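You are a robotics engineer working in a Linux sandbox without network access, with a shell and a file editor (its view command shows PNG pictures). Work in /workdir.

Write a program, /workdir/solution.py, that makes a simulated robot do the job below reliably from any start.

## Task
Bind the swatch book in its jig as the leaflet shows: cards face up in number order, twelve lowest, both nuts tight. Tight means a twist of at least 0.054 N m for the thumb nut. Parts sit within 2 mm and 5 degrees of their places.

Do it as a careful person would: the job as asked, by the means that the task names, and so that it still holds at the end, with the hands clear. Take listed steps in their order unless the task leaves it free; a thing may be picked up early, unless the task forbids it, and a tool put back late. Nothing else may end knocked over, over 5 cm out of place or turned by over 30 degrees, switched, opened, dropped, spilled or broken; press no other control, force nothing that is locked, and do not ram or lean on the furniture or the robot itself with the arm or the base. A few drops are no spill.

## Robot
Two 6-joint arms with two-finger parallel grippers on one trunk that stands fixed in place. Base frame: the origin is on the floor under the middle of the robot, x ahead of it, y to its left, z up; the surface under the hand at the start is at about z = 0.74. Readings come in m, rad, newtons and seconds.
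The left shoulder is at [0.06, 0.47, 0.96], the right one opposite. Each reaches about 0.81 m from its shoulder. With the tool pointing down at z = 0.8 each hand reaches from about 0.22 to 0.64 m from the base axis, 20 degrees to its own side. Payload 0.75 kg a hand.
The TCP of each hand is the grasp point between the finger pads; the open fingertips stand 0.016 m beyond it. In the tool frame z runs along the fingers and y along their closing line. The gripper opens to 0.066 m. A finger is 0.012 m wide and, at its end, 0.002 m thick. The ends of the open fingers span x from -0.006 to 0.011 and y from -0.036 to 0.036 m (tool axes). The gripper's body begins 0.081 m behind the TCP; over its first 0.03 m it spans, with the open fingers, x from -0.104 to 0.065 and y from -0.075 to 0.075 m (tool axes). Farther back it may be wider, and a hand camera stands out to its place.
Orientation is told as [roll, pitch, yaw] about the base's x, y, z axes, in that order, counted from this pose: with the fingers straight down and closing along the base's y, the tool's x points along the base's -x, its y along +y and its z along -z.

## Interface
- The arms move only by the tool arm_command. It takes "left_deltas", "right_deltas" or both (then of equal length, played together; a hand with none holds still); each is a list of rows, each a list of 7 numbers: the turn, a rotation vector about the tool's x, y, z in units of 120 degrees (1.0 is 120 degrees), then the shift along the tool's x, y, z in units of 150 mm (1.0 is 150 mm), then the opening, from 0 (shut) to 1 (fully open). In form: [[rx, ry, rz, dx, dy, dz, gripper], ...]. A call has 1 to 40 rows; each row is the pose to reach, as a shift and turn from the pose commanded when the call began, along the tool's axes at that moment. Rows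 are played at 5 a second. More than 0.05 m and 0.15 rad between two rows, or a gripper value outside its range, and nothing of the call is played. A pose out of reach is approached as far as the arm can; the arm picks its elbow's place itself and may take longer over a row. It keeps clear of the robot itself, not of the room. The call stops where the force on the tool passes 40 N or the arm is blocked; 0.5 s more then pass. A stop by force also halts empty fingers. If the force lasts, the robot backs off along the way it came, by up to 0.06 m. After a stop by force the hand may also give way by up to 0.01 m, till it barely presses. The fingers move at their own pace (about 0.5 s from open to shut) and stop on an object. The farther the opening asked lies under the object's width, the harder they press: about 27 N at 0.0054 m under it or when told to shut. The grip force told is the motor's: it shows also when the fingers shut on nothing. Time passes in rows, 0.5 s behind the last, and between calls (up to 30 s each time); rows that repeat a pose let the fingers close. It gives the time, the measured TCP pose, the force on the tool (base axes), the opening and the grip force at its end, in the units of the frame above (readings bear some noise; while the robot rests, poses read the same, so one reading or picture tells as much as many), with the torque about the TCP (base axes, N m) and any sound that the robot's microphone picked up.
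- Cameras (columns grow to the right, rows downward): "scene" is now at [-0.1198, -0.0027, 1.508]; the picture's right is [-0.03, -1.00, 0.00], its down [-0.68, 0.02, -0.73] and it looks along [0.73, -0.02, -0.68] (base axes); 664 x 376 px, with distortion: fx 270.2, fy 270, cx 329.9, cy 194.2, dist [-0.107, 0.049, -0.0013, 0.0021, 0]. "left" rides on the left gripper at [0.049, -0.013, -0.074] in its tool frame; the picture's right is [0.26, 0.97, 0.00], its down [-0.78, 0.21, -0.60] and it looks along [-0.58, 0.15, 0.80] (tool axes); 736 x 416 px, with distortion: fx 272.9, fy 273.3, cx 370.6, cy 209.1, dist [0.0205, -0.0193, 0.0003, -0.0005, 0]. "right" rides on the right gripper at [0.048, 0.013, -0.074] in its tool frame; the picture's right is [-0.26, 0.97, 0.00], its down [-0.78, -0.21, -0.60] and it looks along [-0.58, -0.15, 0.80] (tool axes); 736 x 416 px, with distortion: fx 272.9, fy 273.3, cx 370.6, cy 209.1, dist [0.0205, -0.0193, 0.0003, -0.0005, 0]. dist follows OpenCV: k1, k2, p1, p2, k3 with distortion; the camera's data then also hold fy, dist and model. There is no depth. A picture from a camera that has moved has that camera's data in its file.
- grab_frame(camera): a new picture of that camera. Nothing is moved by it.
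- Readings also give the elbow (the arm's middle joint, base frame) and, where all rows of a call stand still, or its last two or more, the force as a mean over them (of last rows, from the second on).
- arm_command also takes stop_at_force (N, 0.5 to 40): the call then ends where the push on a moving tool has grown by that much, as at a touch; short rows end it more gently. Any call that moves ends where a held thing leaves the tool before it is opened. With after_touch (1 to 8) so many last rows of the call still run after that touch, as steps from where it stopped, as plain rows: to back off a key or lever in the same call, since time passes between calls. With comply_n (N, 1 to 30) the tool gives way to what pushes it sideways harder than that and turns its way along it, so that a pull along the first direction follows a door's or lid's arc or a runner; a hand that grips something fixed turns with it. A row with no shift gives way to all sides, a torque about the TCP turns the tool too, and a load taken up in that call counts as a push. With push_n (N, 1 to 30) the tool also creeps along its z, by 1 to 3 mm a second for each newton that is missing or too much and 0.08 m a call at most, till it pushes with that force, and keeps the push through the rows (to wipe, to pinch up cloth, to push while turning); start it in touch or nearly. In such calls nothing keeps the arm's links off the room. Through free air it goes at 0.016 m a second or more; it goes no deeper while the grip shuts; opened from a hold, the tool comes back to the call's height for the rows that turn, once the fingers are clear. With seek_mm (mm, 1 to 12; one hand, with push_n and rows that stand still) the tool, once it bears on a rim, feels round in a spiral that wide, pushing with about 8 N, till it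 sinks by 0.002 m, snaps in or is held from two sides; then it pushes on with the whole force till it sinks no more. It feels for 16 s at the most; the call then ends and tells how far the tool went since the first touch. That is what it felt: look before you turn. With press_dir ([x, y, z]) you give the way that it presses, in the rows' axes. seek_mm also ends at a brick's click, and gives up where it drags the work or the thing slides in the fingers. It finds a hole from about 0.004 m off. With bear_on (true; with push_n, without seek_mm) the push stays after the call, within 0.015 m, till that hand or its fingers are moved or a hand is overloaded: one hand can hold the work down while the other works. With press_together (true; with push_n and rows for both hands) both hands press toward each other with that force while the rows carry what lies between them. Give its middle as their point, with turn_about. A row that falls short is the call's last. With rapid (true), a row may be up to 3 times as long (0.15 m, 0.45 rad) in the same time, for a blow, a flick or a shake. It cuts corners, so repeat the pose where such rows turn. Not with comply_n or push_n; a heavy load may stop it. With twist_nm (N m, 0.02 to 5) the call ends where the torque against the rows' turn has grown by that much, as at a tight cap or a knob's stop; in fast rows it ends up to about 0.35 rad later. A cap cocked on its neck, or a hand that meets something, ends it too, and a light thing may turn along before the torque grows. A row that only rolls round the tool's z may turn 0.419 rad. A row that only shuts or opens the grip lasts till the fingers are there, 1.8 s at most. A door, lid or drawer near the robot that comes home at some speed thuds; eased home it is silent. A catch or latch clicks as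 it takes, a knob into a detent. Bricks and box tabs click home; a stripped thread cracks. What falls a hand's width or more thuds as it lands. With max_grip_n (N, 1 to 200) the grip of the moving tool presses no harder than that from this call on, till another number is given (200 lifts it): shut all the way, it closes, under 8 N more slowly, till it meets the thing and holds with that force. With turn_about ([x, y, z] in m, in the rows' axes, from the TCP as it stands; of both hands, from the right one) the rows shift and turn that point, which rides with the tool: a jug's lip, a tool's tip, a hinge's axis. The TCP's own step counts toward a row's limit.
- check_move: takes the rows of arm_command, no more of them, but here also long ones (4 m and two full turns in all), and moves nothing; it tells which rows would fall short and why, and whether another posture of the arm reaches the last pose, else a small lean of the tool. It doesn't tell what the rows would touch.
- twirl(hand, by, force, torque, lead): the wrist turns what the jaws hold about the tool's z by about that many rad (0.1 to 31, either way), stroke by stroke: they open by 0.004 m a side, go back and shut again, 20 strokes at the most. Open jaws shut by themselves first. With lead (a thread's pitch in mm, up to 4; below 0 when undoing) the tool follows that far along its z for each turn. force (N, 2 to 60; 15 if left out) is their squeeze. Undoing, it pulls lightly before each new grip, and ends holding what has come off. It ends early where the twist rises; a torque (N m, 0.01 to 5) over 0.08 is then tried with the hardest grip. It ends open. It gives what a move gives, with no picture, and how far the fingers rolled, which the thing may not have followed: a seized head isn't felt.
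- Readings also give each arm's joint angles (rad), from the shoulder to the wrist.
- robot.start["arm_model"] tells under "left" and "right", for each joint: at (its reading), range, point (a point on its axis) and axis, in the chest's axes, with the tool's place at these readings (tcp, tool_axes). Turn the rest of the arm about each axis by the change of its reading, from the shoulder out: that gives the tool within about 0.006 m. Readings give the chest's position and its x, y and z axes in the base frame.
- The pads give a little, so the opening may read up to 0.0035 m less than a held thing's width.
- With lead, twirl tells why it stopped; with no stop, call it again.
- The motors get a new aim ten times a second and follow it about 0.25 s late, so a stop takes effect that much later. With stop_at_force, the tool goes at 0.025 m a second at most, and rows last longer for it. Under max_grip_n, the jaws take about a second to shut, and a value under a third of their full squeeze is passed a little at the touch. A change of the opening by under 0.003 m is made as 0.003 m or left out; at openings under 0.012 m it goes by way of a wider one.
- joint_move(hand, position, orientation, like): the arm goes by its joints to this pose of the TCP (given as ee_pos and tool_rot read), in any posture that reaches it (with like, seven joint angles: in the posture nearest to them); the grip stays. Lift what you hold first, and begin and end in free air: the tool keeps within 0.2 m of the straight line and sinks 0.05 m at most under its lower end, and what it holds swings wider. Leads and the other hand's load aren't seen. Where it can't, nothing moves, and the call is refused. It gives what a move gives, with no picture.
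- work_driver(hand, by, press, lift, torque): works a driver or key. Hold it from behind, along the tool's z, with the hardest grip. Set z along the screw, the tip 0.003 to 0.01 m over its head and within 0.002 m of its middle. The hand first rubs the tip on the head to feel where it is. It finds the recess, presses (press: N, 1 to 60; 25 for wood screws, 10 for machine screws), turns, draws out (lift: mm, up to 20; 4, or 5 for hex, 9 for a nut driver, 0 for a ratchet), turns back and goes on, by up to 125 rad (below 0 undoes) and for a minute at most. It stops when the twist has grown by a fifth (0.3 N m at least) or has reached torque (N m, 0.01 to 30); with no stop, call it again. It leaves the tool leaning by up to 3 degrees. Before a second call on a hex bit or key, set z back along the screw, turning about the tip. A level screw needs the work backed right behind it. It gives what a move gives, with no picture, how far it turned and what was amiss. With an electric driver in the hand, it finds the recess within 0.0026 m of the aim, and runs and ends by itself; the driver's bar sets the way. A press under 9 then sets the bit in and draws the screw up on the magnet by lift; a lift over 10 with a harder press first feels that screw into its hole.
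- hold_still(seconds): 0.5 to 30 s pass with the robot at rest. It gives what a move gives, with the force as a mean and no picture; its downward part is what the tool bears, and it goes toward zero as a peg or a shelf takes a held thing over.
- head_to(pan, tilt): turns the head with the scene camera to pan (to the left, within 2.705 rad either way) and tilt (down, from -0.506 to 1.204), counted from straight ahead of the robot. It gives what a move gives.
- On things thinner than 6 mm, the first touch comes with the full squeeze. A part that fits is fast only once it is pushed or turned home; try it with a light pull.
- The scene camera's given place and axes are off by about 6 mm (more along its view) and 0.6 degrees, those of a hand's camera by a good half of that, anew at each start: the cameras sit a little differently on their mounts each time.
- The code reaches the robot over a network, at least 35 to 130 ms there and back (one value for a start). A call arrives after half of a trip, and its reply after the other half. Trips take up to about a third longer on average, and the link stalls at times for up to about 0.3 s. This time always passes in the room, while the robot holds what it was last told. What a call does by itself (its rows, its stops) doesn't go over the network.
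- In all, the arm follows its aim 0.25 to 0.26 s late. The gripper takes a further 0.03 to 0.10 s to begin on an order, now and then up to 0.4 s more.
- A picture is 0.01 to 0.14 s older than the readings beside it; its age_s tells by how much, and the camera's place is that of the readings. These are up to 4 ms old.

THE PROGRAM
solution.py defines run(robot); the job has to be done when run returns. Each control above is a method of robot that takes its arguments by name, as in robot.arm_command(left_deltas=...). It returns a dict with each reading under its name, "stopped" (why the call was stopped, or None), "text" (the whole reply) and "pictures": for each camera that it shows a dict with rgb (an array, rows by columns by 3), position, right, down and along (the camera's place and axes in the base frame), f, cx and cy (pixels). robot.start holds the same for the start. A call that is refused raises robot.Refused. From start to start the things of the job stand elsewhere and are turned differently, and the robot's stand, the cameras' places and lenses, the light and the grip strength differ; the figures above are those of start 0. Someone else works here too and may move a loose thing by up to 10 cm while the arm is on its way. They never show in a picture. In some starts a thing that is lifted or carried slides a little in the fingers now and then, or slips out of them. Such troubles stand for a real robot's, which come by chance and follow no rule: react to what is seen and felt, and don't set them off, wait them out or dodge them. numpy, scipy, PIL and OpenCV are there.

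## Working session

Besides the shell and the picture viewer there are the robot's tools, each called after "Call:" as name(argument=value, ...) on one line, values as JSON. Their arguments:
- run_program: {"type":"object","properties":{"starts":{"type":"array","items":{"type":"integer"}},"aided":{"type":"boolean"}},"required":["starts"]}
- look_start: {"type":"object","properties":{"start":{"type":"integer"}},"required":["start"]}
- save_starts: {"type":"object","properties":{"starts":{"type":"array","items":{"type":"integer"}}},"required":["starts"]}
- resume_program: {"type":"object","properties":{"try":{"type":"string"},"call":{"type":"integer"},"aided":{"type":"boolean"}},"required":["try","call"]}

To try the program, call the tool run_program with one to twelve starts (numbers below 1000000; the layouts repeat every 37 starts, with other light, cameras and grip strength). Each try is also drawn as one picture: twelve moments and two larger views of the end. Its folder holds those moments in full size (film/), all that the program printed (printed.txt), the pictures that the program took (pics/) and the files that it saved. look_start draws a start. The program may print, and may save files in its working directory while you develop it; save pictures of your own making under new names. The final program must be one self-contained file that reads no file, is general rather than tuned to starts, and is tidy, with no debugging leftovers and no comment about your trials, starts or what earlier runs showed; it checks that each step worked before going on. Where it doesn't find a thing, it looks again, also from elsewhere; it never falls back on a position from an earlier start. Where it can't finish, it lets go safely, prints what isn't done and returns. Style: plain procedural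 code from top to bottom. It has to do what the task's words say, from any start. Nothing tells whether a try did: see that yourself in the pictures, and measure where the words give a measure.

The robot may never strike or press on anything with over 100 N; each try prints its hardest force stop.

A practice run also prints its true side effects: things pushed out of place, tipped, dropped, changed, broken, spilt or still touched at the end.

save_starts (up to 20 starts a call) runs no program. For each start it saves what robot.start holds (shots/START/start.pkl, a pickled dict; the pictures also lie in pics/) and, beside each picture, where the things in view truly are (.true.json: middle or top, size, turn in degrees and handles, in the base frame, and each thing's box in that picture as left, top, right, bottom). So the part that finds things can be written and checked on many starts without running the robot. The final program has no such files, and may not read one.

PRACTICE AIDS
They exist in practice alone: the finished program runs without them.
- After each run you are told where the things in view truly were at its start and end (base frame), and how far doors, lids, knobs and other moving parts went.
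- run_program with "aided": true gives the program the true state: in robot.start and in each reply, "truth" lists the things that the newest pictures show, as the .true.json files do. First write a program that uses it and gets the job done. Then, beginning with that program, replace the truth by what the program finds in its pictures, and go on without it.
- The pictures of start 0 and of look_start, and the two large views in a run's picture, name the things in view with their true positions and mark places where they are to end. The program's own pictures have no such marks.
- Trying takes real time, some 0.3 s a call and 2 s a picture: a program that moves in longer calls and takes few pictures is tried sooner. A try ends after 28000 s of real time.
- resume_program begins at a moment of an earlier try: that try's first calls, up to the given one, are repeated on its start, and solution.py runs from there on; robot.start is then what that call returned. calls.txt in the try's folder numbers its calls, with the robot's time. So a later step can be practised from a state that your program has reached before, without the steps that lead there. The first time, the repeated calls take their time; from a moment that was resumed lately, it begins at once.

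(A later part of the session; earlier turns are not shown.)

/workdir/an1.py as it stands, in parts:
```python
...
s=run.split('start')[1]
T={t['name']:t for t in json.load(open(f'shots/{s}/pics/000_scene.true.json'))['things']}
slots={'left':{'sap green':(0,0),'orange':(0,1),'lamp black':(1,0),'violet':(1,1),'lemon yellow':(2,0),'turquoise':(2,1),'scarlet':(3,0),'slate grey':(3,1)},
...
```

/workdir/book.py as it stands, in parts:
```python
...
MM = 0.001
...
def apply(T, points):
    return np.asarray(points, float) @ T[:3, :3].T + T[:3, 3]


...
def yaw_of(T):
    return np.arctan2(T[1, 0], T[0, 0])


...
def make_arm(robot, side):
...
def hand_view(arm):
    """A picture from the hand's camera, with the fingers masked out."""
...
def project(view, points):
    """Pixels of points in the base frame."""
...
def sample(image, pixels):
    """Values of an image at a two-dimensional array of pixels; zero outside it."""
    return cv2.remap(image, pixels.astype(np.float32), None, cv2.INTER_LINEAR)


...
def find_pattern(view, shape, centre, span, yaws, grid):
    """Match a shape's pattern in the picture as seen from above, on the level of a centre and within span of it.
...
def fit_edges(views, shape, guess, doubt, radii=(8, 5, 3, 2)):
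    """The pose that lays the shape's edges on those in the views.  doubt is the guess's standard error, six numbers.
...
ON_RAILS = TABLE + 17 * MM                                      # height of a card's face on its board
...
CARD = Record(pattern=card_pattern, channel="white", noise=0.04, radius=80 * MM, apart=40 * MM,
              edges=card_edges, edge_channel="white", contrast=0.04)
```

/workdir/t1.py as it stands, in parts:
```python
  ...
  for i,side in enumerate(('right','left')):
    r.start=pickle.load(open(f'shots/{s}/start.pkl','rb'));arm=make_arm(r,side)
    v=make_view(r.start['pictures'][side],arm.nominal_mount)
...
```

View /workdir/pics/m2.png

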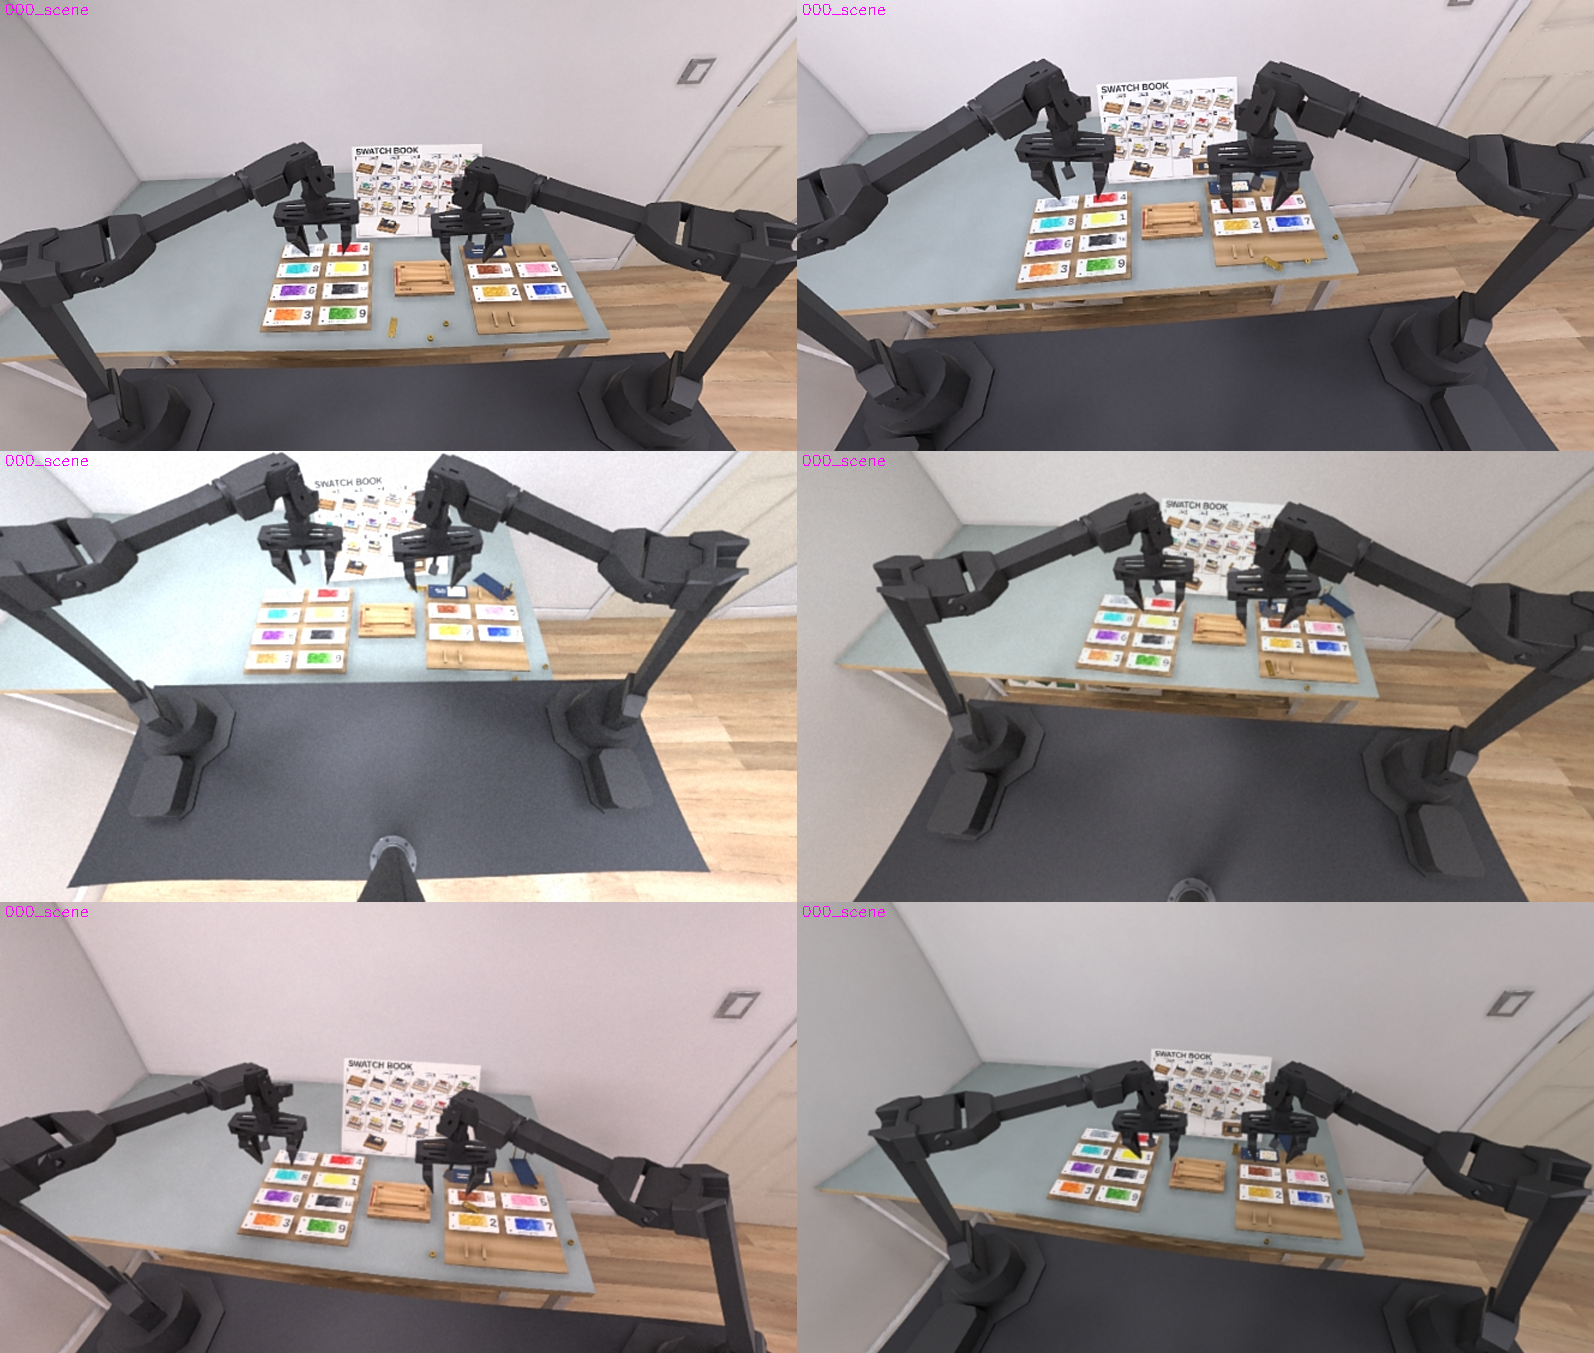

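```bash
cd /workdir; cat > t2.py <<'E'
from book import *
import pickle,json,time,sys
np.set_printoptions(precision=2,suppress=True,linewidth=200)
class Rb: pass
r=Rb()
NAMES='lemon ochre orange scarlet rose violet ultramarine turquoise sap burnt slate lamp'.split()
def col(view,T,box):
    x,y=np.meshgrid(np.linspace(*box[:2],12),np.linspace(*box[2:],8))
    px=project(view,apply(T,np.stack([x,y,0*x],-1)))
    ok=sample(view.free.astype(np.float32),px)>.99
    return (np.median(sample(view.rgb,px)[ok],0) if ok.sum()>20 else np.full(3,np.nan))
out=[]
for s in range(37):
  for side in('right','left'):
    r.start=pickle.load(open(f'shots/{s}/start.pkl','rb'));arm=make_arm(r,side);r.grab_frame=lambda camera:r.start
    tr={t['name'].split()[0]:t for t in json.load(open(f'shots/{s}/pics/000_scene.true.json'))['things']}
    tr.update({t['name'].split()[0]:t for t in json.load(open(f'shots/{s}/pics/000_{side}.true.json'))['things']})
    v=hand_view(arm);t0=time.time()
    F=find_pattern(v,CARD,(.47,0,ON_RAILS),(.25,.6),np.radians([78,90,102,-78,-90,-102]),4*MM);t1=time.time()
    line=[]
    for sc,T in F[:16]:
        f=fit_edges([v],CARD,T,[.01,.01,.01,.08,.08,.1],(8,5,3,2,2))
        d={n:np.hypot(*(np.array(t['centre'][:2])-f.T[:2,3])) for n,t in tr.items() if n in NAMES};n=min(d,key=d.get)
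        line.append(f'{sc:.2f}/{f.seen:.1f}/{f.support:.2f}/{d[n]*1e3:.0f}'+('' if yaw_of(f.T)>0 else '!'))
        if f.support>.6 and f.seen>.5: out.append((s,side,NAMES.index(n),d[n],col(v,f.T,np.array([5,35,-19,9])*MM),col(v,f.T,np.array([44,62,-10,10])*MM)))
    print(s,side[0],f'{t1-t0:.1f} {time.time()-t1:.1f}',' '.join(line))
pickle.dump(out,open('col.pkl','wb'))
E
python t2.py
```

```text
0 r 0.0 0.2 0.83/0.8/1.00/16 0.83/0.7/0.82/26 0.82/0.9/1.00/16 0.81/0.9/1.00/15 0.79/1.0/1.00/18 0.63/1.0/0.39/218 0.52/0.5/0.50/23! 0.47/0.4/0.19/78! 0.47/0.9/0.42/164 0.47/0.6/0.36/100 0.46/1.0/0.31/112! 0.45/0.9/0.12/141 0.45/1.0/0.09/207! 0.43/0.4/0.10/133! 0.38/1.0/0.22/160 0.38/1.0/0.14/124
0 l 0.0 0.2 0.88/1.0/1.00/9 0.86/1.0/1.00/9 0.84/1.0/1.00/11 0.83/1.0/1.00/8 0.83/0.6/1.00/16 0.82/1.0/1.00/9 0.80/0.6/1.00/7 0.75/0.8/0.93/17 0.71/0.7/0.96/8 0.71/1.0/1.00/6 0.59/0.6/0.35/150 0.51/0.5/0.31/97 0.50/0.3/0.69/106 0.50/0.6/0.28/99 0.42/0.6/0.39/162 0.39/1.0/0.30/113!
1 r 0.0 0.2 0.91/0.4/1.00/10 0.84/0.6/1.00/5 0.82/0.9/0.99/5 0.80/1.0/0.94/6 0.77/0.8/0.94/10 0.60/1.0/0.42/213 0.51/0.5/0.41/147 0.50/0.8/0.27/144! 0.49/0.4/0.12/179! 0.47/0.7/0.27/102 0.47/1.0/0.32/117! 0.43/0.4/0.21/97! 0.41/0.7/0.32/209! 0.40/0.4/0.35/48 0.38/0.7/0.18/105 0.37/0.7/0.07/151
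1 l 0.0 0.2 0.87/0.9/1.00/6 0.85/0.7/1.00/7 0.85/1.0/1.00/3 0.84/1.0/1.00/5 0.81/0.8/1.00/8 0.81/1.0/1.00/8 0.81/0.8/1.00/5 0.63/1.0/1.00/9 0.60/0.6/0.56/207 0.50/0.5/0.51/96! 0.46/0.7/0.33/98! 0.45/0.8/0.35/95! 0.42/0.6/0.47/154! 0.39/1.0/0.28/144 0.38/1.0/0.23/101! 0.37/1.0/0.54/151!
2 r 0.0 0.2 0.84/0.9/1.00/18 0.82/1.0/1.00/15 0.81/1.0/1.00/15 0.76/1.0/1.00/19 0.74/0.4/1.00/18 0.59/1.0/0.40/194 0.59/0.3/0.91/20! 0.52/1.0/0.40/102! 0.52/0.3/0.70/48! 0.51/0.6/0.04/139 0.50/0.5/0.27/110 0.50/0.4/0.33/210 0.46/1.0/0.35/125! 0.46/0.5/0.39/242 0.42/0.6/0.06/50! 0.41/1.0/0.36/102
2 l 0.0 0.2 0.88/0.7/1.00/11 0.88/1.0/1.00/9 0.87/1.0/1.00/9 0.85/1.0/1.00/10 0.85/0.8/1.00/10 0.85/1.0/1.00/9 0.85/0.5/1.00/15 0.84/1.0/1.00/10 0.68/0.4/1.00/9 0.60/0.6/0.47/140 0.56/0.7/0.34/181 0.52/0.6/0.28/120! 0.52/0.6/0.59/39! 0.47/0.3/1.00/9 0.47/0.7/0.23/95 0.45/0.5/0.42/95!
3 r 0.0 0.2 0.88/1.0/1.00/6 0.88/0.5/1.00/8 0.86/1.0/1.00/5 0.84/0.6/1.00/12 0.80/1.0/1.00/7 0.79/1.0/1.00/10 0.70/0.8/1.00/7 0.59/0.9/0.37/224! 0.59/0.7/0.42/185 0.55/0.8/0.38/98! 0.47/1.0/0.25/106! 0.46/0.7/0.24/169 0.45/0.5/0.51/60! 0.42/0.9/0.04/99 0.40/0.7/0.13/163! 0.39/1.0/0.13/179
3 l 0.0 0.2 0.74/0.6/1.00/34 0.71/0.6/1.00/16 0.71/1.0/1.00/22 0.70/1.0/1.00/13 0.69/1.0/1.00/13 0.67/1.0/1.00/9 0.67/1.0/1.00/30 0.67/0.5/0.96/39 0.65/1.0/1.00/8 0.61/0.7/0.99/42 0.57/0.8/0.95/17 0.53/1.0/0.38/128 0.46/0.4/0.51/60! 0.44/0.5/0.22/129! 0.43/1.0/0.24/114! 0.42/0.4/0.67/27!
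4 r 0.0 0.2 0.88/1.0/1.00/4 0.87/0.5/1.00/6 0.86/1.0/1.00/3 0.79/1.0/1.00/3 0.63/1.0/0.45/206 0.54/0.7/0.35/108! 0.53/0.4/0.72/8 0.51/0.4/0.54/61! 0.50/1.0/0.29/271! 0.48/1.0/0.30/114! 0.47/0.7/0.08/205 0.43/0.9/0.07/160 0.41/0.8/0.23/154 0.41/1.0/0.26/107! 0.40/0.7/0.34/108 0.38/0.4/0.58/63
4 l 0.0 0.2 0.87/1.0/1.00/16 0.84/1.0/1.00/19 0.84/0.8/1.00/16 0.83/1.0/1.00/20 0.81/1.0/1.00/18 0.79/0.9/0.99/18 0.64/0.6/0.95/21 0.60/0.3/1.00/22 0.59/0.4/1.00/15 0.56/0.9/0.33/108 0.48/0.3/0.24/83 0.46/0.7/0.25/85 0.43/0.8/0.24/128 0.43/1.0/0.31/125! 0.41/1.0/0.25/121! 0.41/1.0/0.20/116!
5 r 0.0 0.2 0.82/0.5/1.00/18 0.81/1.0/1.00/27 0.80/0.7/1.00/29 0.76/1.0/1.00/23 0.75/0.9/1.00/22 0.63/1.0/0.38/166 0.53/0.9/0.35/81! 0.51/0.4/0.10/170! 0.47/0.5/0.33/121! 0.46/1.0/0.25/84! 0.44/0.4/0.52/177! 0.42/0.6/0.23/84 0.42/0.4/0.64/157 0.39/1.0/0.03/137 0.39/1.0/0.20/97! 0.36/0.4/0.26/98
5 l 0.0 0.2 0.77/1.0/0.99/6 0.74/1.0/1.00/3 0.74/0.6/1.00/6 0.73/0.8/1.00/4 0.72/0.5/1.00/8 0.70/1.0/1.00/6 0.70/1.0/1.00/8 0.56/0.6/0.30/111! 0.50/1.0/0.39/162 0.50/0.5/0.59/45! 0.49/0.8/0.13/171 0.48/0.4/0.53/68! 0.45/0.6/0.19/178! 0.43/1.0/0.30/101 0.42/1.0/0.22/112! 0.42/0.7/0.19/74!
6 r 0.0 0.2 0.81/0.5/1.00/36 0.76/0.6/0.98/32 0.76/1.0/1.00/25 0.76/0.4/0.99/42 0.75/1.0/1.00/14 0.74/1.0/1.00/14 0.74/0.6/1.00/29 0.65/0.7/1.00/29 0.55/0.5/1.00/29 0.55/1.0/0.39/214 0.52/1.0/0.24/116! 0.50/1.0/0.08/201! 0.47/0.5/0.32/138 0.47/0.6/0.03/46! 0.46/0.5/0.30/160 0.46/0.8/0.15/101
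6 l 0.0 0.2 0.71/1.0/1.00/25 0.71/1.0/0.87/33 0.70/1.0/1.00/27 0.70/1.0/1.00/29 0.65/1.0/1.00/27 0.64/1.0/1.00/32 0.63/1.0/1.00/32 0.54/1.0/0.39/168 0.53/0.5/0.63/74! 0.48/0.6/0.55/170! 0.48/0.6/0.17/169! 0.47/0.4/0.63/114 0.47/0.6/0.16/94 0.46/0.3/0.77/58 0.44/0.3/1.00/38 0.40/1.0/0.22/127
7 r 0.0 0.2 0.75/0.9/1.00/23 0.73/0.4/1.00/39 0.73/0.8/1.00/19 0.69/0.6/0.95/25 0.63/1.0/1.00/31 0.63/0.7/0.84/32 0.59/1.0/0.45/217 0.53/0.3/0.28/39 0.53/0.3/0.92/41 0.49/0.6/0.42/113 0.46/1.0/0.22/80 0.45/1.0/0.36/125! 0.40/1.0/0.06/209! 0.40/0.9/0.36/130 0.37/0.9/0.23/145! 0.37/1.0/0.19/124
7 l 0.0 0.2 0.80/0.9/1.00/31 0.76/0.5/1.00/18 0.72/1.0/1.00/16 0.71/1.0/1.00/10 0.69/1.0/1.00/13 0.68/1.0/1.00/23 0.68/1.0/1.00/20 0.64/0.7/1.00/13 0.53/0.6/0.99/22 0.52/0.5/0.38/85! 0.51/0.6/0.29/89 0.48/1.0/0.35/138 0.46/0.7/0.33/128! 0.41/0.9/0.21/81 0.39/1.0/0.21/115! 0.37/0.3/0.67/180
8 r 0.0 0.2 0.75/1.0/1.00/13 0.74/1.0/1.00/13 0.70/1.0/0.99/14 0.61/0.7/0.47/202 0.55/0.9/0.31/248! 0.51/0.7/0.92/15 0.51/0.8/0.30/113! 0.48/0.5/0.34/151 0.46/1.0/0.20/74! 0.44/0.5/0.03/112 0.43/0.6/0.30/92 0.43/0.3/0.22/49 0.40/0.2/0.87/20 0.38/0.8/0.17/162 0.38/1.0/0.19/148 0.38/0.3/0.27/293
8 l 0.0 0.2 0.83/1.0/1.00/18 0.81/1.0/1.00/14 0.79/0.9/1.00/11 0.79/0.6/1.00/55 0.79/0.9/1.00/33 0.76/1.0/1.00/1 0.74/1.0/1.00/24 0.70/1.0/1.00/31 0.59/0.5/1.00/36 0.54/0.8/0.39/170 0.49/0.5/0.18/32! 0.48/0.4/0.35/83 0.47/0.6/0.22/165! 0.46/0.3/1.00/25 0.45/0.7/0.65/67! 0.42/0.5/0.19/158!
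9 r 0.0 0.2 0.91/0.6/1.00/28 0.87/1.0/1.00/28 0.76/1.0/1.00/10 0.71/1.0/1.00/9 0.71/1.0/0.99/2 0.62/1.0/0.35/190 0.60/0.4/1.00/29 0.58/1.0/0.36/230! 0.56/0.3/0.98/36 0.53/0.5/0.11/188! 0.51/0.6/1.00/7 0.51/0.6/0.38/101 0.50/0.6/0.52/53! 0.49/0.6/0.30/147 0.47/1.0/0.20/93! 0.45/1.0/0.42/144!
9 l 0.0 0.2 0.88/0.8/1.00/6 0.88/1.0/1.00/4 0.87/1.0/1.00/4 0.85/0.6/1.00/2 0.81/1.0/1.00/5 0.80/0.9/0.99/3 0.70/1.0/0.99/5 0.65/0.5/1.00/5 0.58/0.4/0.50/141 0.55/0.7/0.41/102! 0.54/0.5/0.36/156 0.50/0.5/0.35/179 0.47/1.0/0.22/100! 0.47/0.8/0.33/101! 0.46/1.0/0.23/100! 0.45/1.0/0.29/103!
10 r 0.0 0.2 0.75/0.4/1.00/8 0.75/1.0/1.00/24 0.74/1.0/1.00/27 0.73/0.8/1.00/32 0.70/1.0/0.99/14 0.69/1.0/1.00/34 0.66/0.4/0.68/14 0.52/0.6/0.42/100 0.47/1.0/0.38/117! 0.46/0.8/0.29/263! 0.43/1.0/0.32/124! 0.43/1.0/0.11/136 0.41/0.7/0.27/102 0.41/0.6/0.08/88! 0.41/0.8/0.43/116 0.39/1.0/0.17/215
10 l 0.0 0.2 0.76/0.5/1.00/11 0.74/1.0/1.00/8 0.72/1.0/1.00/2 0.71/1.0/1.00/4 0.68/0.6/1.00/10 0.68/1.0/1.00/15 0.66/1.0/1.00/13 0.63/0.3/0.95/46 0.58/0.7/0.29/110 0.56/0.8/0.99/7 0.51/0.3/0.99/36 0.43/0.6/0.53/78! 0.43/1.0/0.26/90! 0.41/0.5/0.11/148! 0.36/1.0/0.11/102 0.35/0.6/0.25/28!
11 r 0.0 0.2 0.86/1.0/1.00/15 0.83/1.0/1.00/23 0.82/0.6/1.00/17 0.82/1.0/1.00/23 0.70/0.8/0.98/27 0.61/1.0/0.37/184 0.60/0.6/1.00/32 0.58/1.0/0.31/222! 0.55/0.4/0.34/146 0.52/0.7/0.21/143! 0.51/0.6/0.48/38! 0.49/1.0/0.26/80! 0.47/1.0/0.29/124 0.47/0.6/0.29/261 0.47/0.5/0.72/15 0.42/0.4/0.41/8
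11 l 0.0 0.2 0.88/0.6/1.00/11 0.86/1.0/1.00/11 0.85/0.9/1.00/7 0.85/1.0/1.00/12 0.84/1.0/1.00/6 0.82/1.0/1.00/6 0.80/0.8/1.00/11 0.79/1.0/1.00/8 0.59/0.6/0.33/100! 0.55/0.3/1.00/15 0.53/0.5/0.16/121 0.51/1.0/0.22/149 0.47/0.3/0.61/151 0.45/0.6/0.17/97 0.45/0.5/0.56/49! 0.45/0.4/0.26/150!
12 r 0.0 0.2 0.84/1.0/1.00/11 0.80/0.9/0.98/13 0.77/0.5/0.87/17 0.66/0.5/0.84/25 0.52/0.4/0.61/69! 0.52/0.6/0.12/110 0.51/1.0/0.36/113! 0.44/1.0/0.28/76! 0.42/0.8/0.28/114 0.42/0.2/1.00/23 0.39/0.6/0.22/73 0.35/1.0/0.25/201 0.35/0.8/0.27/161! 0.34/0.9/0.16/82 0.31/0.7/0.05/137 0.30/1.0/0.06/141!
12 l 0.0 0.2 0.83/0.6/0.98/34 0.82/1.0/1.00/22 0.79/1.0/1.00/22 0.78/1.0/1.00/27 0.74/1.0/1.00/26 0.74/0.4/0.96/30 0.69/0.8/0.82/13 0.67/1.0/1.00/23 0.58/0.6/0.30/132 0.48/0.4/0.48/93 0.47/0.6/0.31/117! 0.45/1.0/0.98/34 0.43/0.6/0.27/97 0.43/0.6/0.15/97 0.41/0.7/0.28/96 0.35/1.0/0.25/110!
13 r 0.0 0.2 0.83/1.0/1.00/12 0.83/0.7/1.00/17 0.81/1.0/1.00/18 0.79/1.0/1.00/19 0.73/0.4/1.00/18 0.59/1.0/0.39/219 0.50/0.5/1.00/25 0.49/0.7/0.07/43! 0.47/0.4/0.62/69! 0.46/1.0/0.36/140! 0.45/0.2/1.00/13 0.43/0.8/0.13/204! 0.42/1.0/0.09/108 0.42/0.9/0.43/158 0.41/1.0/0.23/130 0.40/1.0/0.25/155!
13 l 0.0 0.2 0.81/0.7/0.96/20 0.77/1.0/1.00/22 0.76/1.0/1.00/21 0.74/0.9/0.82/40 0.70/1.0/1.00/21 0.69/0.6/0.94/31 0.64/1.0/0.93/46 0.55/1.0/0.73/64 0.55/0.5/0.51/25 0.50/0.6/0.56/55! 0.48/0.6/0.28/212 0.47/0.3/0.58/150 0.47/0.5/0.04/116 0.45/0.7/0.20/111 0.44/0.5/0.44/162 0.43/0.8/0.15/103
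14 r 0.0 0.2 0.80/0.4/1.00/22 0.78/1.0/1.00/16 0.77/1.0/1.00/13 0.75/1.0/1.00/13 0.69/0.8/0.84/16 0.62/0.6/1.00/20 0.51/0.3/1.00/20 0.50/0.7/0.54/157 0.49/0.5/0.46/269 0.47/1.0/0.28/124! 0.44/0.7/0.10/154 0.44/0.9/0.34/157! 0.41/0.7/0.13/127 0.37/1.0/0.16/87 0.35/1.0/0.06/126 0.35/1.0/0.23/112
14 l 0.0 0.2 0.87/1.0/1.00/31 0.80/1.0/1.00/35 0.79/0.6/0.97/41 0.79/1.0/1.00/43 0.76/1.0/1.00/39 0.72/1.0/1.00/30 0.71/0.4/1.00/36 0.61/0.5/0.08/101 0.59/0.5/0.30/103! 0.57/0.6/0.29/135 0.55/0.5/0.86/54 0.53/0.4/0.44/52 0.51/0.6/0.24/190 0.49/0.6/0.27/140 0.47/1.0/0.99/44 0.45/0.7/0.24/144
15 r 0.0 0.2 0.81/0.9/1.00/13 0.81/0.9/1.00/8 0.81/0.8/1.00/11 0.79/0.6/1.00/12 0.66/0.8/0.88/14 0.61/1.0/0.39/200 0.51/1.0/0.29/256! 0.46/0.9/0.24/153! 0.44/0.9/0.39/149 0.43/0.5/0.24/60! 0.42/1.0/0.03/133 0.42/0.8/0.15/161 0.41/0.5/0.42/116 0.41/1.0/0.29/91! 0.38/0.9/0.20/160 0.34/1.0/0.09/184!
15 l 0.0 0.2 0.73/1.0/1.00/19 0.72/1.0/1.00/19 0.71/1.0/1.00/19 0.71/0.8/1.00/25 0.67/1.0/1.00/19 0.66/1.0/1.00/20 0.66/1.0/1.00/21 0.63/1.0/0.99/19 0.59/0.5/0.35/133! 0.53/1.0/0.35/146 0.53/0.6/0.62/27! 0.52/0.3/0.97/31 0.48/0.4/0.54/52! 0.46/0.7/0.34/182! 0.44/1.0/0.18/133! 0.44/0.5/0.24/122!
16 r 0.0 0.2 0.76/0.7/0.99/29 0.70/0.9/1.00/26 0.67/0.4/0.84/48 0.66/0.3/1.00/51 0.64/0.9/0.82/41 0.62/0.9/0.78/42 0.57/0.5/0.44/231 0.49/0.6/0.25/135 0.48/0.6/0.07/65! 0.47/0.7/0.26/118 0.42/0.6/0.17/161 0.41/1.0/0.29/140! 0.41/1.0/0.36/132 0.38/1.0/0.24/220 0.37/0.2/0.82/56 0.36/1.0/0.14/149!
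16 l 0.0 0.2 0.88/1.0/1.00/13 0.87/1.0/1.00/13 0.82/1.0/1.00/13 0.82/0.8/1.00/15 0.82/1.0/1.00/12 0.81/1.0/1.00/13 0.71/0.5/1.00/12 0.63/0.5/1.00/21 0.55/0.5/0.35/121! 0.53/0.5/0.65/35! 0.50/1.0/0.38/143 0.45/0.7/0.21/158 0.44/0.6/0.66/35! 0.42/1.0/0.25/118! 0.41/0.2/1.00/12 0.40/0.3/1.00/26
17 r 0.0 0.2 0.78/1.0/0.98/6 0.77/0.6/1.00/29 0.77/1.0/0.99/3 0.75/1.0/0.99/6 0.67/0.8/0.92/30 0.60/1.0/0.33/186 0.60/1.0/0.99/4 0.58/1.0/0.33/220! 0.48/0.3/0.25/64 0.48/1.0/0.19/94! 0.47/1.0/0.33/108! 0.43/0.6/0.19/60! 0.43/0.7/0.21/284 0.42/0.6/0.19/88 0.42/0.6/0.19/150 0.40/0.9/0.10/148
17 l 0.0 0.2 0.80/0.6/0.99/16 0.77/1.0/1.00/14 0.76/1.0/1.00/15 0.74/1.0/1.00/22 0.74/0.9/1.00/23 0.59/0.5/0.38/261! 0.58/0.6/0.20/147 0.57/0.7/1.00/23 0.55/0.5/0.44/226 0.48/0.5/0.01/160 0.48/0.8/0.23/82 0.45/1.0/0.24/101! 0.43/0.4/1.00/7 0.42/0.5/0.38/90! 0.42/1.0/0.17/101! 0.41/1.0/0.31/217!
18 r 0.0 0.2 0.81/1.0/1.00/27 0.69/0.9/0.95/26 0.67/1.0/1.00/27 0.65/0.7/1.00/30 0.52/0.4/0.30/206 0.49/0.9/0.36/111! 0.47/0.7/0.15/134 0.45/0.3/0.53/20 0.43/1.0/0.46/116 0.41/0.6/0.44/171 0.41/0.8/0.31/164 0.40/0.6/0.17/294 0.37/1.0/0.20/101 0.35/1.0/0.22/120 0.35/1.0/0.09/149 0.35/0.6/0.21/71!
18 l 0.0 0.2 0.88/1.0/1.00/11 0.84/1.0/1.00/15 0.82/1.0/1.00/19 0.81/1.0/1.00/19 0.78/1.0/1.00/25 0.66/0.4/0.92/29 0.52/0.5/0.63/29! 0.51/1.0/0.38/122 0.49/0.5/0.48/132! 0.48/0.7/0.56/35 0.48/0.6/0.73/23 0.48/1.0/0.54/26 0.46/0.6/0.18/128! 0.43/1.0/0.23/118! 0.40/0.4/0.10/94! 0.39/0.5/0.05/129
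19 r 0.0 0.2 0.86/1.0/1.00/4 0.85/0.6/1.00/6 0.81/0.5/1.00/24 0.79/1.0/0.95/5 0.72/0.3/1.00/24 0.70/1.0/1.00/2 0.62/0.7/0.34/255! 0.56/0.8/0.09/167! 0.48/0.6/0.21/102 0.47/0.9/0.24/116! 0.40/0.8/0.20/108 0.37/1.0/0.07/309 0.36/0.5/0.22/90! 0.36/1.0/0.21/158! 0.35/0.5/0.34/107 0.35/1.0/0.14/146
19 l 0.0 0.2 0.80/0.9/1.00/3 0.80/1.0/1.00/7 0.79/1.0/1.00/3 0.77/1.0/1.00/5 0.75/1.0/1.00/5 0.70/0.5/1.00/3 0.66/0.5/0.92/8 0.59/0.6/0.22/144 0.54/0.6/0.50/238 0.50/0.7/0.23/101 0.47/0.5/0.26/115! 0.46/1.0/0.40/200 0.42/1.0/0.28/169! 0.41/0.5/0.90/16 0.41/0.5/0.44/168! 0.40/0.9/0.26/97
20 r 0.0 0.2 0.79/1.0/1.00/23 0.77/1.0/1.00/21 0.71/0.6/1.00/30 0.69/0.5/0.94/22 0.54/1.0/0.15/239! 0.52/0.6/0.28/263! 0.51/0.2/0.94/37 0.49/1.0/0.28/127! 0.48/0.8/0.19/136 0.48/0.6/0.25/140 0.47/0.7/0.40/93! 0.43/0.8/0.35/89! 0.42/0.2/1.00/35! 0.41/0.9/0.50/189! 0.40/0.8/0.24/117! 0.37/0.9/0.09/133
20 l 0.0 0.2 0.88/1.0/1.00/11 0.78/0.4/1.00/11 0.77/1.0/1.00/3 0.76/1.0/1.00/3 0.75/1.0/1.00/4 0.74/1.0/0.99/5 0.73/1.0/1.00/1 0.72/1.0/1.00/4 0.71/0.6/1.00/16 0.57/0.5/1.00/16 0.57/0.4/0.99/5 0.53/1.0/0.30/136 0.50/0.5/0.55/48! 0.47/0.7/0.45/149 0.42/0.6/0.23/143! 0.41/1.0/0.24/97!
21 r 0.0 0.2 0.75/1.0/1.00/12 0.74/1.0/0.96/7 0.62/0.7/1.00/18 0.55/0.5/1.00/13 0.55/0.6/0.44/117! 0.48/0.5/0.38/111! 0.43/0.5/0.18/72 0.42/0.7/0.17/61 0.40/1.0/0.31/124! 0.36/1.0/0.40/154! 0.36/1.0/0.14/108 0.36/0.6/0.02/208 0.35/1.0/0.31/118 0.34/1.0/0.24/163 0.33/0.6/0.16/152 0.33/1.0/0.24/174
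21 l 0.0 0.2 0.85/1.0/1.00/7 0.83/0.4/1.00/22 0.80/1.0/1.00/21 0.80/1.0/1.00/10 0.77/1.0/0.98/17 0.71/1.0/0.97/15 0.56/0.8/0.92/26 0.53/0.4/0.88/27 0.51/0.3/0.98/36 0.50/0.6/0.26/128! 0.48/0.6/0.58/43! 0.47/0.6/0.11/159 0.38/0.6/0.19/171! 0.36/0.9/0.22/94 0.35/0.7/0.54/134! 0.35/1.0/0.23/108!
22 r 0.0 0.2 0.73/0.7/0.88/25 0.70/1.0/1.00/17 0.70/1.0/1.00/18 0.66/1.0/0.87/18 0.63/0.9/1.00/20 0.59/1.0/0.47/222 0.51/1.0/0.34/273! 0.48/0.4/0.07/182! 0.47/1.0/0.89/19 0.47/0.5/0.33/176 0.46/0.5/0.26/177! 0.46/1.0/0.31/87! 0.46/0.6/0.29/289 0.45/0.5/0.58/73! 0.44/1.0/0.27/113! 0.43/0.5/0.16/87!
22 l 0.0 0.2 0.81/0.6/1.00/6 0.77/1.0/1.00/5 0.73/0.7/1.00/5 0.73/1.0/1.00/2 0.72/0.7/1.00/5 0.71/1.0/1.00/5 0.71/1.0/1.00/6 0.71/0.9/1.00/3 0.59/0.7/0.29/125 0.47/1.0/0.37/100! 0.43/0.6/0.31/82! 0.43/0.4/0.55/93! 0.41/0.5/0.47/86! 0.40/1.0/0.21/99! 0.39/0.6/0.38/216 0.38/0.3/1.00/10
23 r 0.0 0.2 0.75/0.5/1.00/28 0.73/1.0/1.00/23 0.72/1.0/1.00/28 0.70/0.7/1.00/39 0.67/0.5/1.00/36 0.58/0.6/1.00/45 0.54/0.5/0.42/66! 0.49/0.5/0.41/128! 0.45/0.5/0.17/43! 0.45/0.6/0.11/223! 0.45/1.0/0.29/152! 0.44/0.6/0.07/115 0.42/0.4/0.07/250! 0.37/0.8/0.23/238! 0.36/0.5/0.62/149 0.36/1.0/0.24/134
23 l 0.0 0.2 0.82/1.0/1.00/28 0.82/1.0/1.00/32 0.80/1.0/1.00/37 0.77/1.0/1.00/24 0.74/0.7/0.98/45 0.71/0.5/0.99/44 0.69/0.9/0.97/25 0.62/0.8/0.87/37 0.59/0.3/1.00/37 0.53/0.5/0.62/16! 0.51/1.0/0.33/98 0.43/0.7/0.18/112 0.42/0.9/0.27/119 0.41/1.0/0.26/65 0.40/1.0/0.29/70! 0.40/0.7/0.65/11!
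24 r 0.0 0.2 0.77/1.0/1.00/17 0.77/1.0/1.00/16 0.75/1.0/1.00/30 0.74/0.3/1.00/37 0.73/1.0/1.00/18 0.70/0.7/0.81/29 0.67/0.4/0.89/34 0.62/1.0/0.36/188 0.57/0.6/0.15/91 0.57/1.0/0.28/234! 0.51/0.4/0.70/62! 0.43/1.0/0.21/58! 0.43/0.8/0.22/94 0.42/1.0/0.28/108! 0.40/0.7/0.54/148 0.40/0.4/0.57/33!
24 l 0.0 0.2 0.86/1.0/1.00/15 0.82/1.0/1.00/15 0.79/1.0/1.00/16 0.79/1.0/1.00/15 0.78/1.0/1.00/15 0.78/0.9/1.00/15 0.77/1.0/1.00/15 0.76/0.8/1.00/19 0.74/0.6/1.00/16 0.66/0.5/0.49/85! 0.66/0.4/1.00/16 0.55/1.0/0.37/152 0.52/0.6/0.30/116 0.46/1.0/0.23/116 0.43/0.3/0.28/83 0.42/1.0/0.24/86!
25 r 0.0 0.2 0.87/1.0/1.00/6 0.83/0.8/1.00/5 0.79/1.0/1.00/6 0.78/0.9/1.00/5 0.65/0.3/1.00/8 0.59/1.0/0.34/187 0.51/0.7/0.22/102 0.48/0.7/0.09/43! 0.48/0.2/0.93/10 0.46/1.0/0.25/96! 0.44/0.6/0.22/116! 0.43/0.4/0.49/46! 0.43/0.7/0.45/150 0.39/0.5/0.26/72! 0.38/0.9/0.23/150! 0.37/1.0/0.08/111
25 l 0.0 0.2 0.74/1.0/1.00/16 0.72/1.0/1.00/12 0.72/1.0/1.00/17 0.72/1.0/1.00/15 0.71/0.5/1.00/15 0.69/0.5/1.00/13 0.68/0.6/1.00/11 0.55/1.0/1.00/16 0.55/0.5/0.42/109! 0.49/0.6/0.23/212 0.43/0.9/0.25/108! 0.42/0.4/0.30/71! 0.40/1.0/0.21/112! 0.40/0.8/0.32/107! 0.38/0.9/0.24/133 0.37/0.4/0.39/167
26 r 0.0 0.2 0.81/1.0/1.00/18 0.81/1.0/1.00/12 0.80/0.6/0.99/13 0.77/0.7/1.00/40 0.62/1.0/0.44/203 0.58/1.0/0.34/239! 0.56/0.9/0.80/43 0.51/0.4/0.58/70! 0.50/0.7/0.12/175! 0.49/0.6/0.31/42! 0.43/0.7/0.28/100! 0.43/0.8/0.32/154 0.42/1.0/0.13/131 0.42/0.3/0.74/49 0.41/0.7/0.13/155 0.40/1.0/0.21/100!
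26 l 0.0 0.2 0.87/1.0/1.00/3 0.84/1.0/1.00/6 0.84/0.8/1.00/6 0.83/1.0/1.00/2 0.82/1.0/1.00/1 0.81/1.0/1.00/5 0.81/1.0/1.00/5 0.81/0.8/1.00/6 0.75/0.4/1.00/7 0.74/0.6/0.97/9 0.54/0.5/0.31/157! 0.54/0.6/0.28/100 0.53/0.8/0.34/140 0.50/0.7/0.24/194 0.49/0.7/0.24/101 0.48/1.0/0.24/111!
27 r 0.0 0.2 0.88/0.5/1.00/11 0.80/0.6/1.00/6 0.74/1.0/1.00/25 0.74/1.0/1.00/24 0.69/1.0/1.00/34 0.61/0.9/0.32/181! 0.60/0.6/0.51/101! 0.51/0.9/1.00/36 0.48/0.5/0.09/176! 0.48/0.5/0.23/274! 0.47/0.3/1.00/9 0.44/0.9/0.18/49! 0.40/0.9/0.19/165 0.40/1.0/0.26/107 0.39/0.9/0.27/82! 0.36/1.0/0.09/214
27 l 0.0 0.2 0.82/1.0/1.00/17 0.82/0.8/1.00/18 0.76/1.0/1.00/13 0.76/1.0/1.00/14 0.76/1.0/1.00/14 0.76/0.5/1.00/20 0.74/1.0/1.00/16 0.73/0.6/1.00/20 0.73/1.0/1.00/14 0.70/1.0/1.00/15 0.66/0.6/0.60/61! 0.65/0.5/0.39/92! 0.55/1.0/0.27/156 0.47/0.7/0.33/284 0.46/0.6/0.03/87 0.44/0.6/0.08/174!
28 r 0.0 0.2 0.86/1.0/1.00/26 0.84/1.0/1.00/30 0.81/1.0/1.00/23 0.70/1.0/1.00/14 0.68/1.0/1.00/20 0.62/1.0/0.41/154 0.62/0.7/1.00/32 0.51/0.5/0.31/111! 0.50/0.6/0.55/69! 0.47/1.0/0.18/70! 0.44/0.4/0.40/270 0.44/1.0/0.33/92! 0.43/0.7/0.27/56 0.43/0.4/0.42/63! 0.42/0.9/0.34/89! 0.42/0.2/0.42/39
28 l 0.0 0.2 0.82/0.8/1.00/22 0.81/0.9/1.00/22 0.81/1.0/1.00/24 0.80/1.0/1.00/24 0.80/0.6/1.00/24 0.77/1.0/1.00/24 0.77/1.0/1.00/24 0.72/1.0/1.00/24 0.63/0.6/0.33/108! 0.55/0.4/0.98/22 0.54/0.3/0.98/38 0.53/0.6/0.64/56! 0.50/1.0/0.34/186 0.43/0.8/0.15/149 0.43/0.9/0.20/108! 0.42/1.0/0.25/103!
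29 r 0.0 0.2 0.76/0.7/1.00/5 0.76/0.9/1.00/40 0.72/1.0/0.99/14 0.72/1.0/1.00/38 0.72/0.5/1.00/9 0.65/0.4/1.00/16 0.60/1.0/0.41/122 0.59/1.0/0.28/163! 0.56/0.6/0.18/129! 0.46/1.0/0.31/48! 0.44/0.4/0.69/56! 0.44/0.8/0.13/98! 0.40/0.6/0.38/63! 0.40/0.4/0.22/59! 0.39/1.0/0.43/142 0.38/1.0/0.29/144!
29 l 0.0 0.2 0.82/1.0/1.00/16 0.80/1.0/1.00/16 0.78/0.9/1.00/17 0.76/1.0/1.00/15 0.76/1.0/1.00/14 0.75/1.0/1.00/17 0.66/0.4/0.92/23 0.57/0.7/0.94/22 0.56/0.6/0.32/124! 0.51/0.6/0.27/132 0.49/0.5/0.31/133! 0.46/0.8/0.19/134 0.46/0.5/0.56/30! 0.41/1.0/0.22/130! 0.41/0.4/1.00/28 0.35/0.5/0.24/99
30 r 0.0 0.2 0.85/1.0/1.00/29 0.79/1.0/1.00/31 0.79/1.0/1.00/28 0.70/1.0/0.75/43 0.62/0.8/0.97/39 0.60/1.0/0.42/228 0.53/0.6/0.14/218! 0.51/0.3/0.95/34! 0.48/1.0/0.27/126! 0.48/0.7/0.37/83! 0.46/0.3/0.19/52 0.46/0.4/0.91/44 0.43/0.4/0.27/121! 0.42/0.6/0.17/198 0.41/1.0/0.13/207 0.41/0.4/0.52/64!
30 l 0.0 0.2 0.85/0.8/1.00/8 0.83/0.7/1.00/8 0.82/1.0/1.00/8 0.81/1.0/1.00/7 0.81/1.0/0.99/9 0.81/0.7/1.00/14 0.77/0.9/1.00/9 0.76/1.0/1.00/10 0.69/0.7/1.00/7 0.55/0.3/1.00/8 0.53/1.0/0.36/156 0.48/0.6/0.48/144 0.45/0.9/0.26/99! 0.42/0.7/0.49/187! 0.41/1.0/0.25/90! 0.41/0.7/0.38/65!
31 r 0.0 0.2 0.73/1.0/1.00/19 0.72/0.7/0.86/28 0.72/1.0/1.00/19 0.66/0.9/0.85/20 0.60/1.0/0.38/198 0.54/0.5/0.41/155 0.53/0.8/0.09/65! 0.50/1.0/0.26/158 0.49/0.7/0.17/175! 0.48/1.0/0.10/165! 0.47/1.0/0.32/94! 0.45/0.4/0.58/77! 0.44/0.3/0.71/22 0.40/0.2/0.96/31! 0.39/0.5/0.30/57! 0.37/1.0/0.25/203
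31 l 0.0 0.2 0.80/0.8/0.99/19 0.72/1.0/1.00/25 0.69/0.9/1.00/23 0.65/0.9/1.00/31 0.65/1.0/1.00/31 0.63/1.0/1.00/21 0.60/0.8/0.90/37 0.59/1.0/1.00/21 0.56/0.9/0.40/127 0.53/0.6/0.36/84! 0.50/0.8/0.15/112 0.48/0.4/0.49/99! 0.48/0.5/0.58/88! 0.47/0.6/0.51/90! 0.45/0.6/0.33/110 0.44/0.6/0.23/108!
32 r 0.0 0.2 0.83/1.0/1.00/8 0.82/0.6/1.00/5 0.81/0.5/1.00/18 0.77/1.0/1.00/9 0.66/0.8/1.00/9 0.61/0.6/0.51/108! 0.60/0.6/0.44/178 0.52/1.0/0.41/80! 0.50/1.0/0.09/166! 0.50/0.2/1.00/18 0.49/1.0/0.23/96 0.44/0.6/0.45/106! 0.43/0.9/0.23/98 0.40/0.3/0.66/24 0.40/0.6/0.11/102 0.35/0.5/0.09/200
32 l 0.0 0.2 0.84/1.0/1.00/9 0.84/1.0/1.00/9 0.81/0.5/1.00/11 0.80/1.0/1.00/9 0.80/0.6/1.00/11 0.79/0.9/1.00/9 0.76/1.0/1.00/9 0.60/0.7/0.27/95 0.49/0.8/0.93/9 0.49/1.0/0.37/92 0.49/0.6/0.59/41! 0.46/0.7/0.27/93! 0.41/0.5/0.15/118! 0.37/0.2/1.00/9 0.36/0.4/0.43/60 0.36/0.9/0.20/97
33 r 0.0 0.2 0.76/0.6/0.99/16 0.75/1.0/1.00/28 0.74/1.0/1.00/24 0.73/1.0/1.00/22 0.70/1.0/1.00/22 0.63/0.7/0.42/292! 0.47/0.9/0.21/132! 0.46/0.9/0.98/31 0.42/0.9/0.23/163! 0.41/0.6/0.13/102 0.40/1.0/0.11/133 0.40/0.8/0.33/115! 0.39/0.9/0.07/221! 0.38/0.4/0.06/131 0.37/1.0/0.45/136 0.36/0.8/0.32/134!
33 l 0.0 0.2 0.85/1.0/1.00/15 0.83/1.0/1.00/14 0.83/1.0/1.00/14 0.82/1.0/1.00/14 0.78/1.0/1.00/14 0.77/1.0/1.00/13 0.71/1.0/1.00/19 0.62/1.0/0.84/20 0.53/0.3/1.00/12 0.53/1.0/0.31/138 0.51/0.4/0.54/77! 0.49/0.4/0.62/40 0.45/0.7/0.33/171 0.45/0.3/0.91/29! 0.43/0.6/0.25/116! 0.42/1.0/0.24/120!
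34 r 0.0 0.2 0.77/0.8/1.00/6 0.76/1.0/1.00/4 0.69/0.3/1.00/21 0.60/0.7/1.00/8 0.60/1.0/0.86/7 0.58/0.5/0.49/225 0.54/1.0/0.15/161! 0.51/0.3/0.41/17 0.51/0.7/0.29/149 0.50/0.9/0.31/114! 0.42/1.0/0.25/98 0.39/0.4/0.34/77! 0.39/0.5/0.39/99! 0.39/0.6/0.11/101 0.36/1.0/0.22/183 0.35/1.0/0.24/95
34 l 0.0 0.2 0.81/1.0/1.00/17 0.81/1.0/1.00/16 0.79/0.8/1.00/15 0.79/1.0/1.00/16 0.77/0.8/1.00/21 0.77/1.0/1.00/15 0.73/1.0/1.00/15 0.71/0.5/1.00/13 0.56/0.9/0.73/40 0.53/0.6/0.24/143 0.51/1.0/0.23/149 0.50/0.3/1.00/13 0.44/0.7/0.25/114 0.41/0.7/0.63/58! 0.38/1.0/0.26/89! 0.38/0.9/0.19/113
35 r 0.0 0.2 0.82/1.0/1.00/11 0.82/0.5/1.00/14 0.80/1.0/1.00/11 0.74/0.7/1.00/11 0.68/0.5/0.92/14 0.63/1.0/0.47/189 0.57/0.4/0.35/151! 0.53/0.3/0.93/14! 0.52/0.7/0.39/108! 0.51/0.6/0.34/144 0.48/1.0/0.25/89! 0.44/1.0/0.27/130 0.42/0.7/0.56/55 0.41/1.0/0.11/146! 0.41/0.4/0.28/80! 0.40/0.4/0.37/81!
35 l 0.0 0.2 0.81/0.8/0.99/16 0.76/1.0/1.00/11 0.76/1.0/0.99/14 0.75/1.0/1.00/12 0.75/1.0/1.00/9 0.74/1.0/1.00/15 0.65/0.6/0.98/17 0.60/0.5/0.32/120! 0.53/0.3/1.00/15 0.44/0.3/0.76/37 0.44/0.4/0.34/83 0.43/0.6/0.15/157 0.43/0.6/0.26/133! 0.42/1.0/0.27/116! 0.41/0.7/0.08/181 0.36/1.0/0.16/93
36 r 0.0 0.2 0.89/0.4/1.00/24 0.86/1.0/1.00/14 0.81/1.0/1.00/15 0.81/0.8/1.00/12 0.63/0.9/0.48/217 0.61/0.6/0.92/10 0.57/0.7/0.43/110! 0.56/0.2/1.00/24 0.56/0.5/0.41/172! 0.55/1.0/0.11/213! 0.45/0.6/0.28/112! 0.43/0.9/0.15/138 0.41/0.7/0.33/141 0.40/0.7/0.21/97 0.37/1.0/0.27/152 0.37/0.8/0.25/97
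36 l 0.0 0.2 0.82/0.7/0.95/39 0.78/1.0/1.00/29 0.75/0.6/0.98/30 0.72/1.0/1.00/26 0.72/0.4/1.00/30 0.71/1.0/0.90/41 0.65/0.8/1.00/28 0.60/0.5/0.31/135! 0.55/0.4/0.92/47 0.48/1.0/0.37/135 0.45/0.5/0.66/36! 0.42/1.0/0.28/81 0.40/1.0/0.26/153! 0.38/0.5/0.28/27 0.38/0.6/0.08/139 0.36/1.0/0.17/76
```

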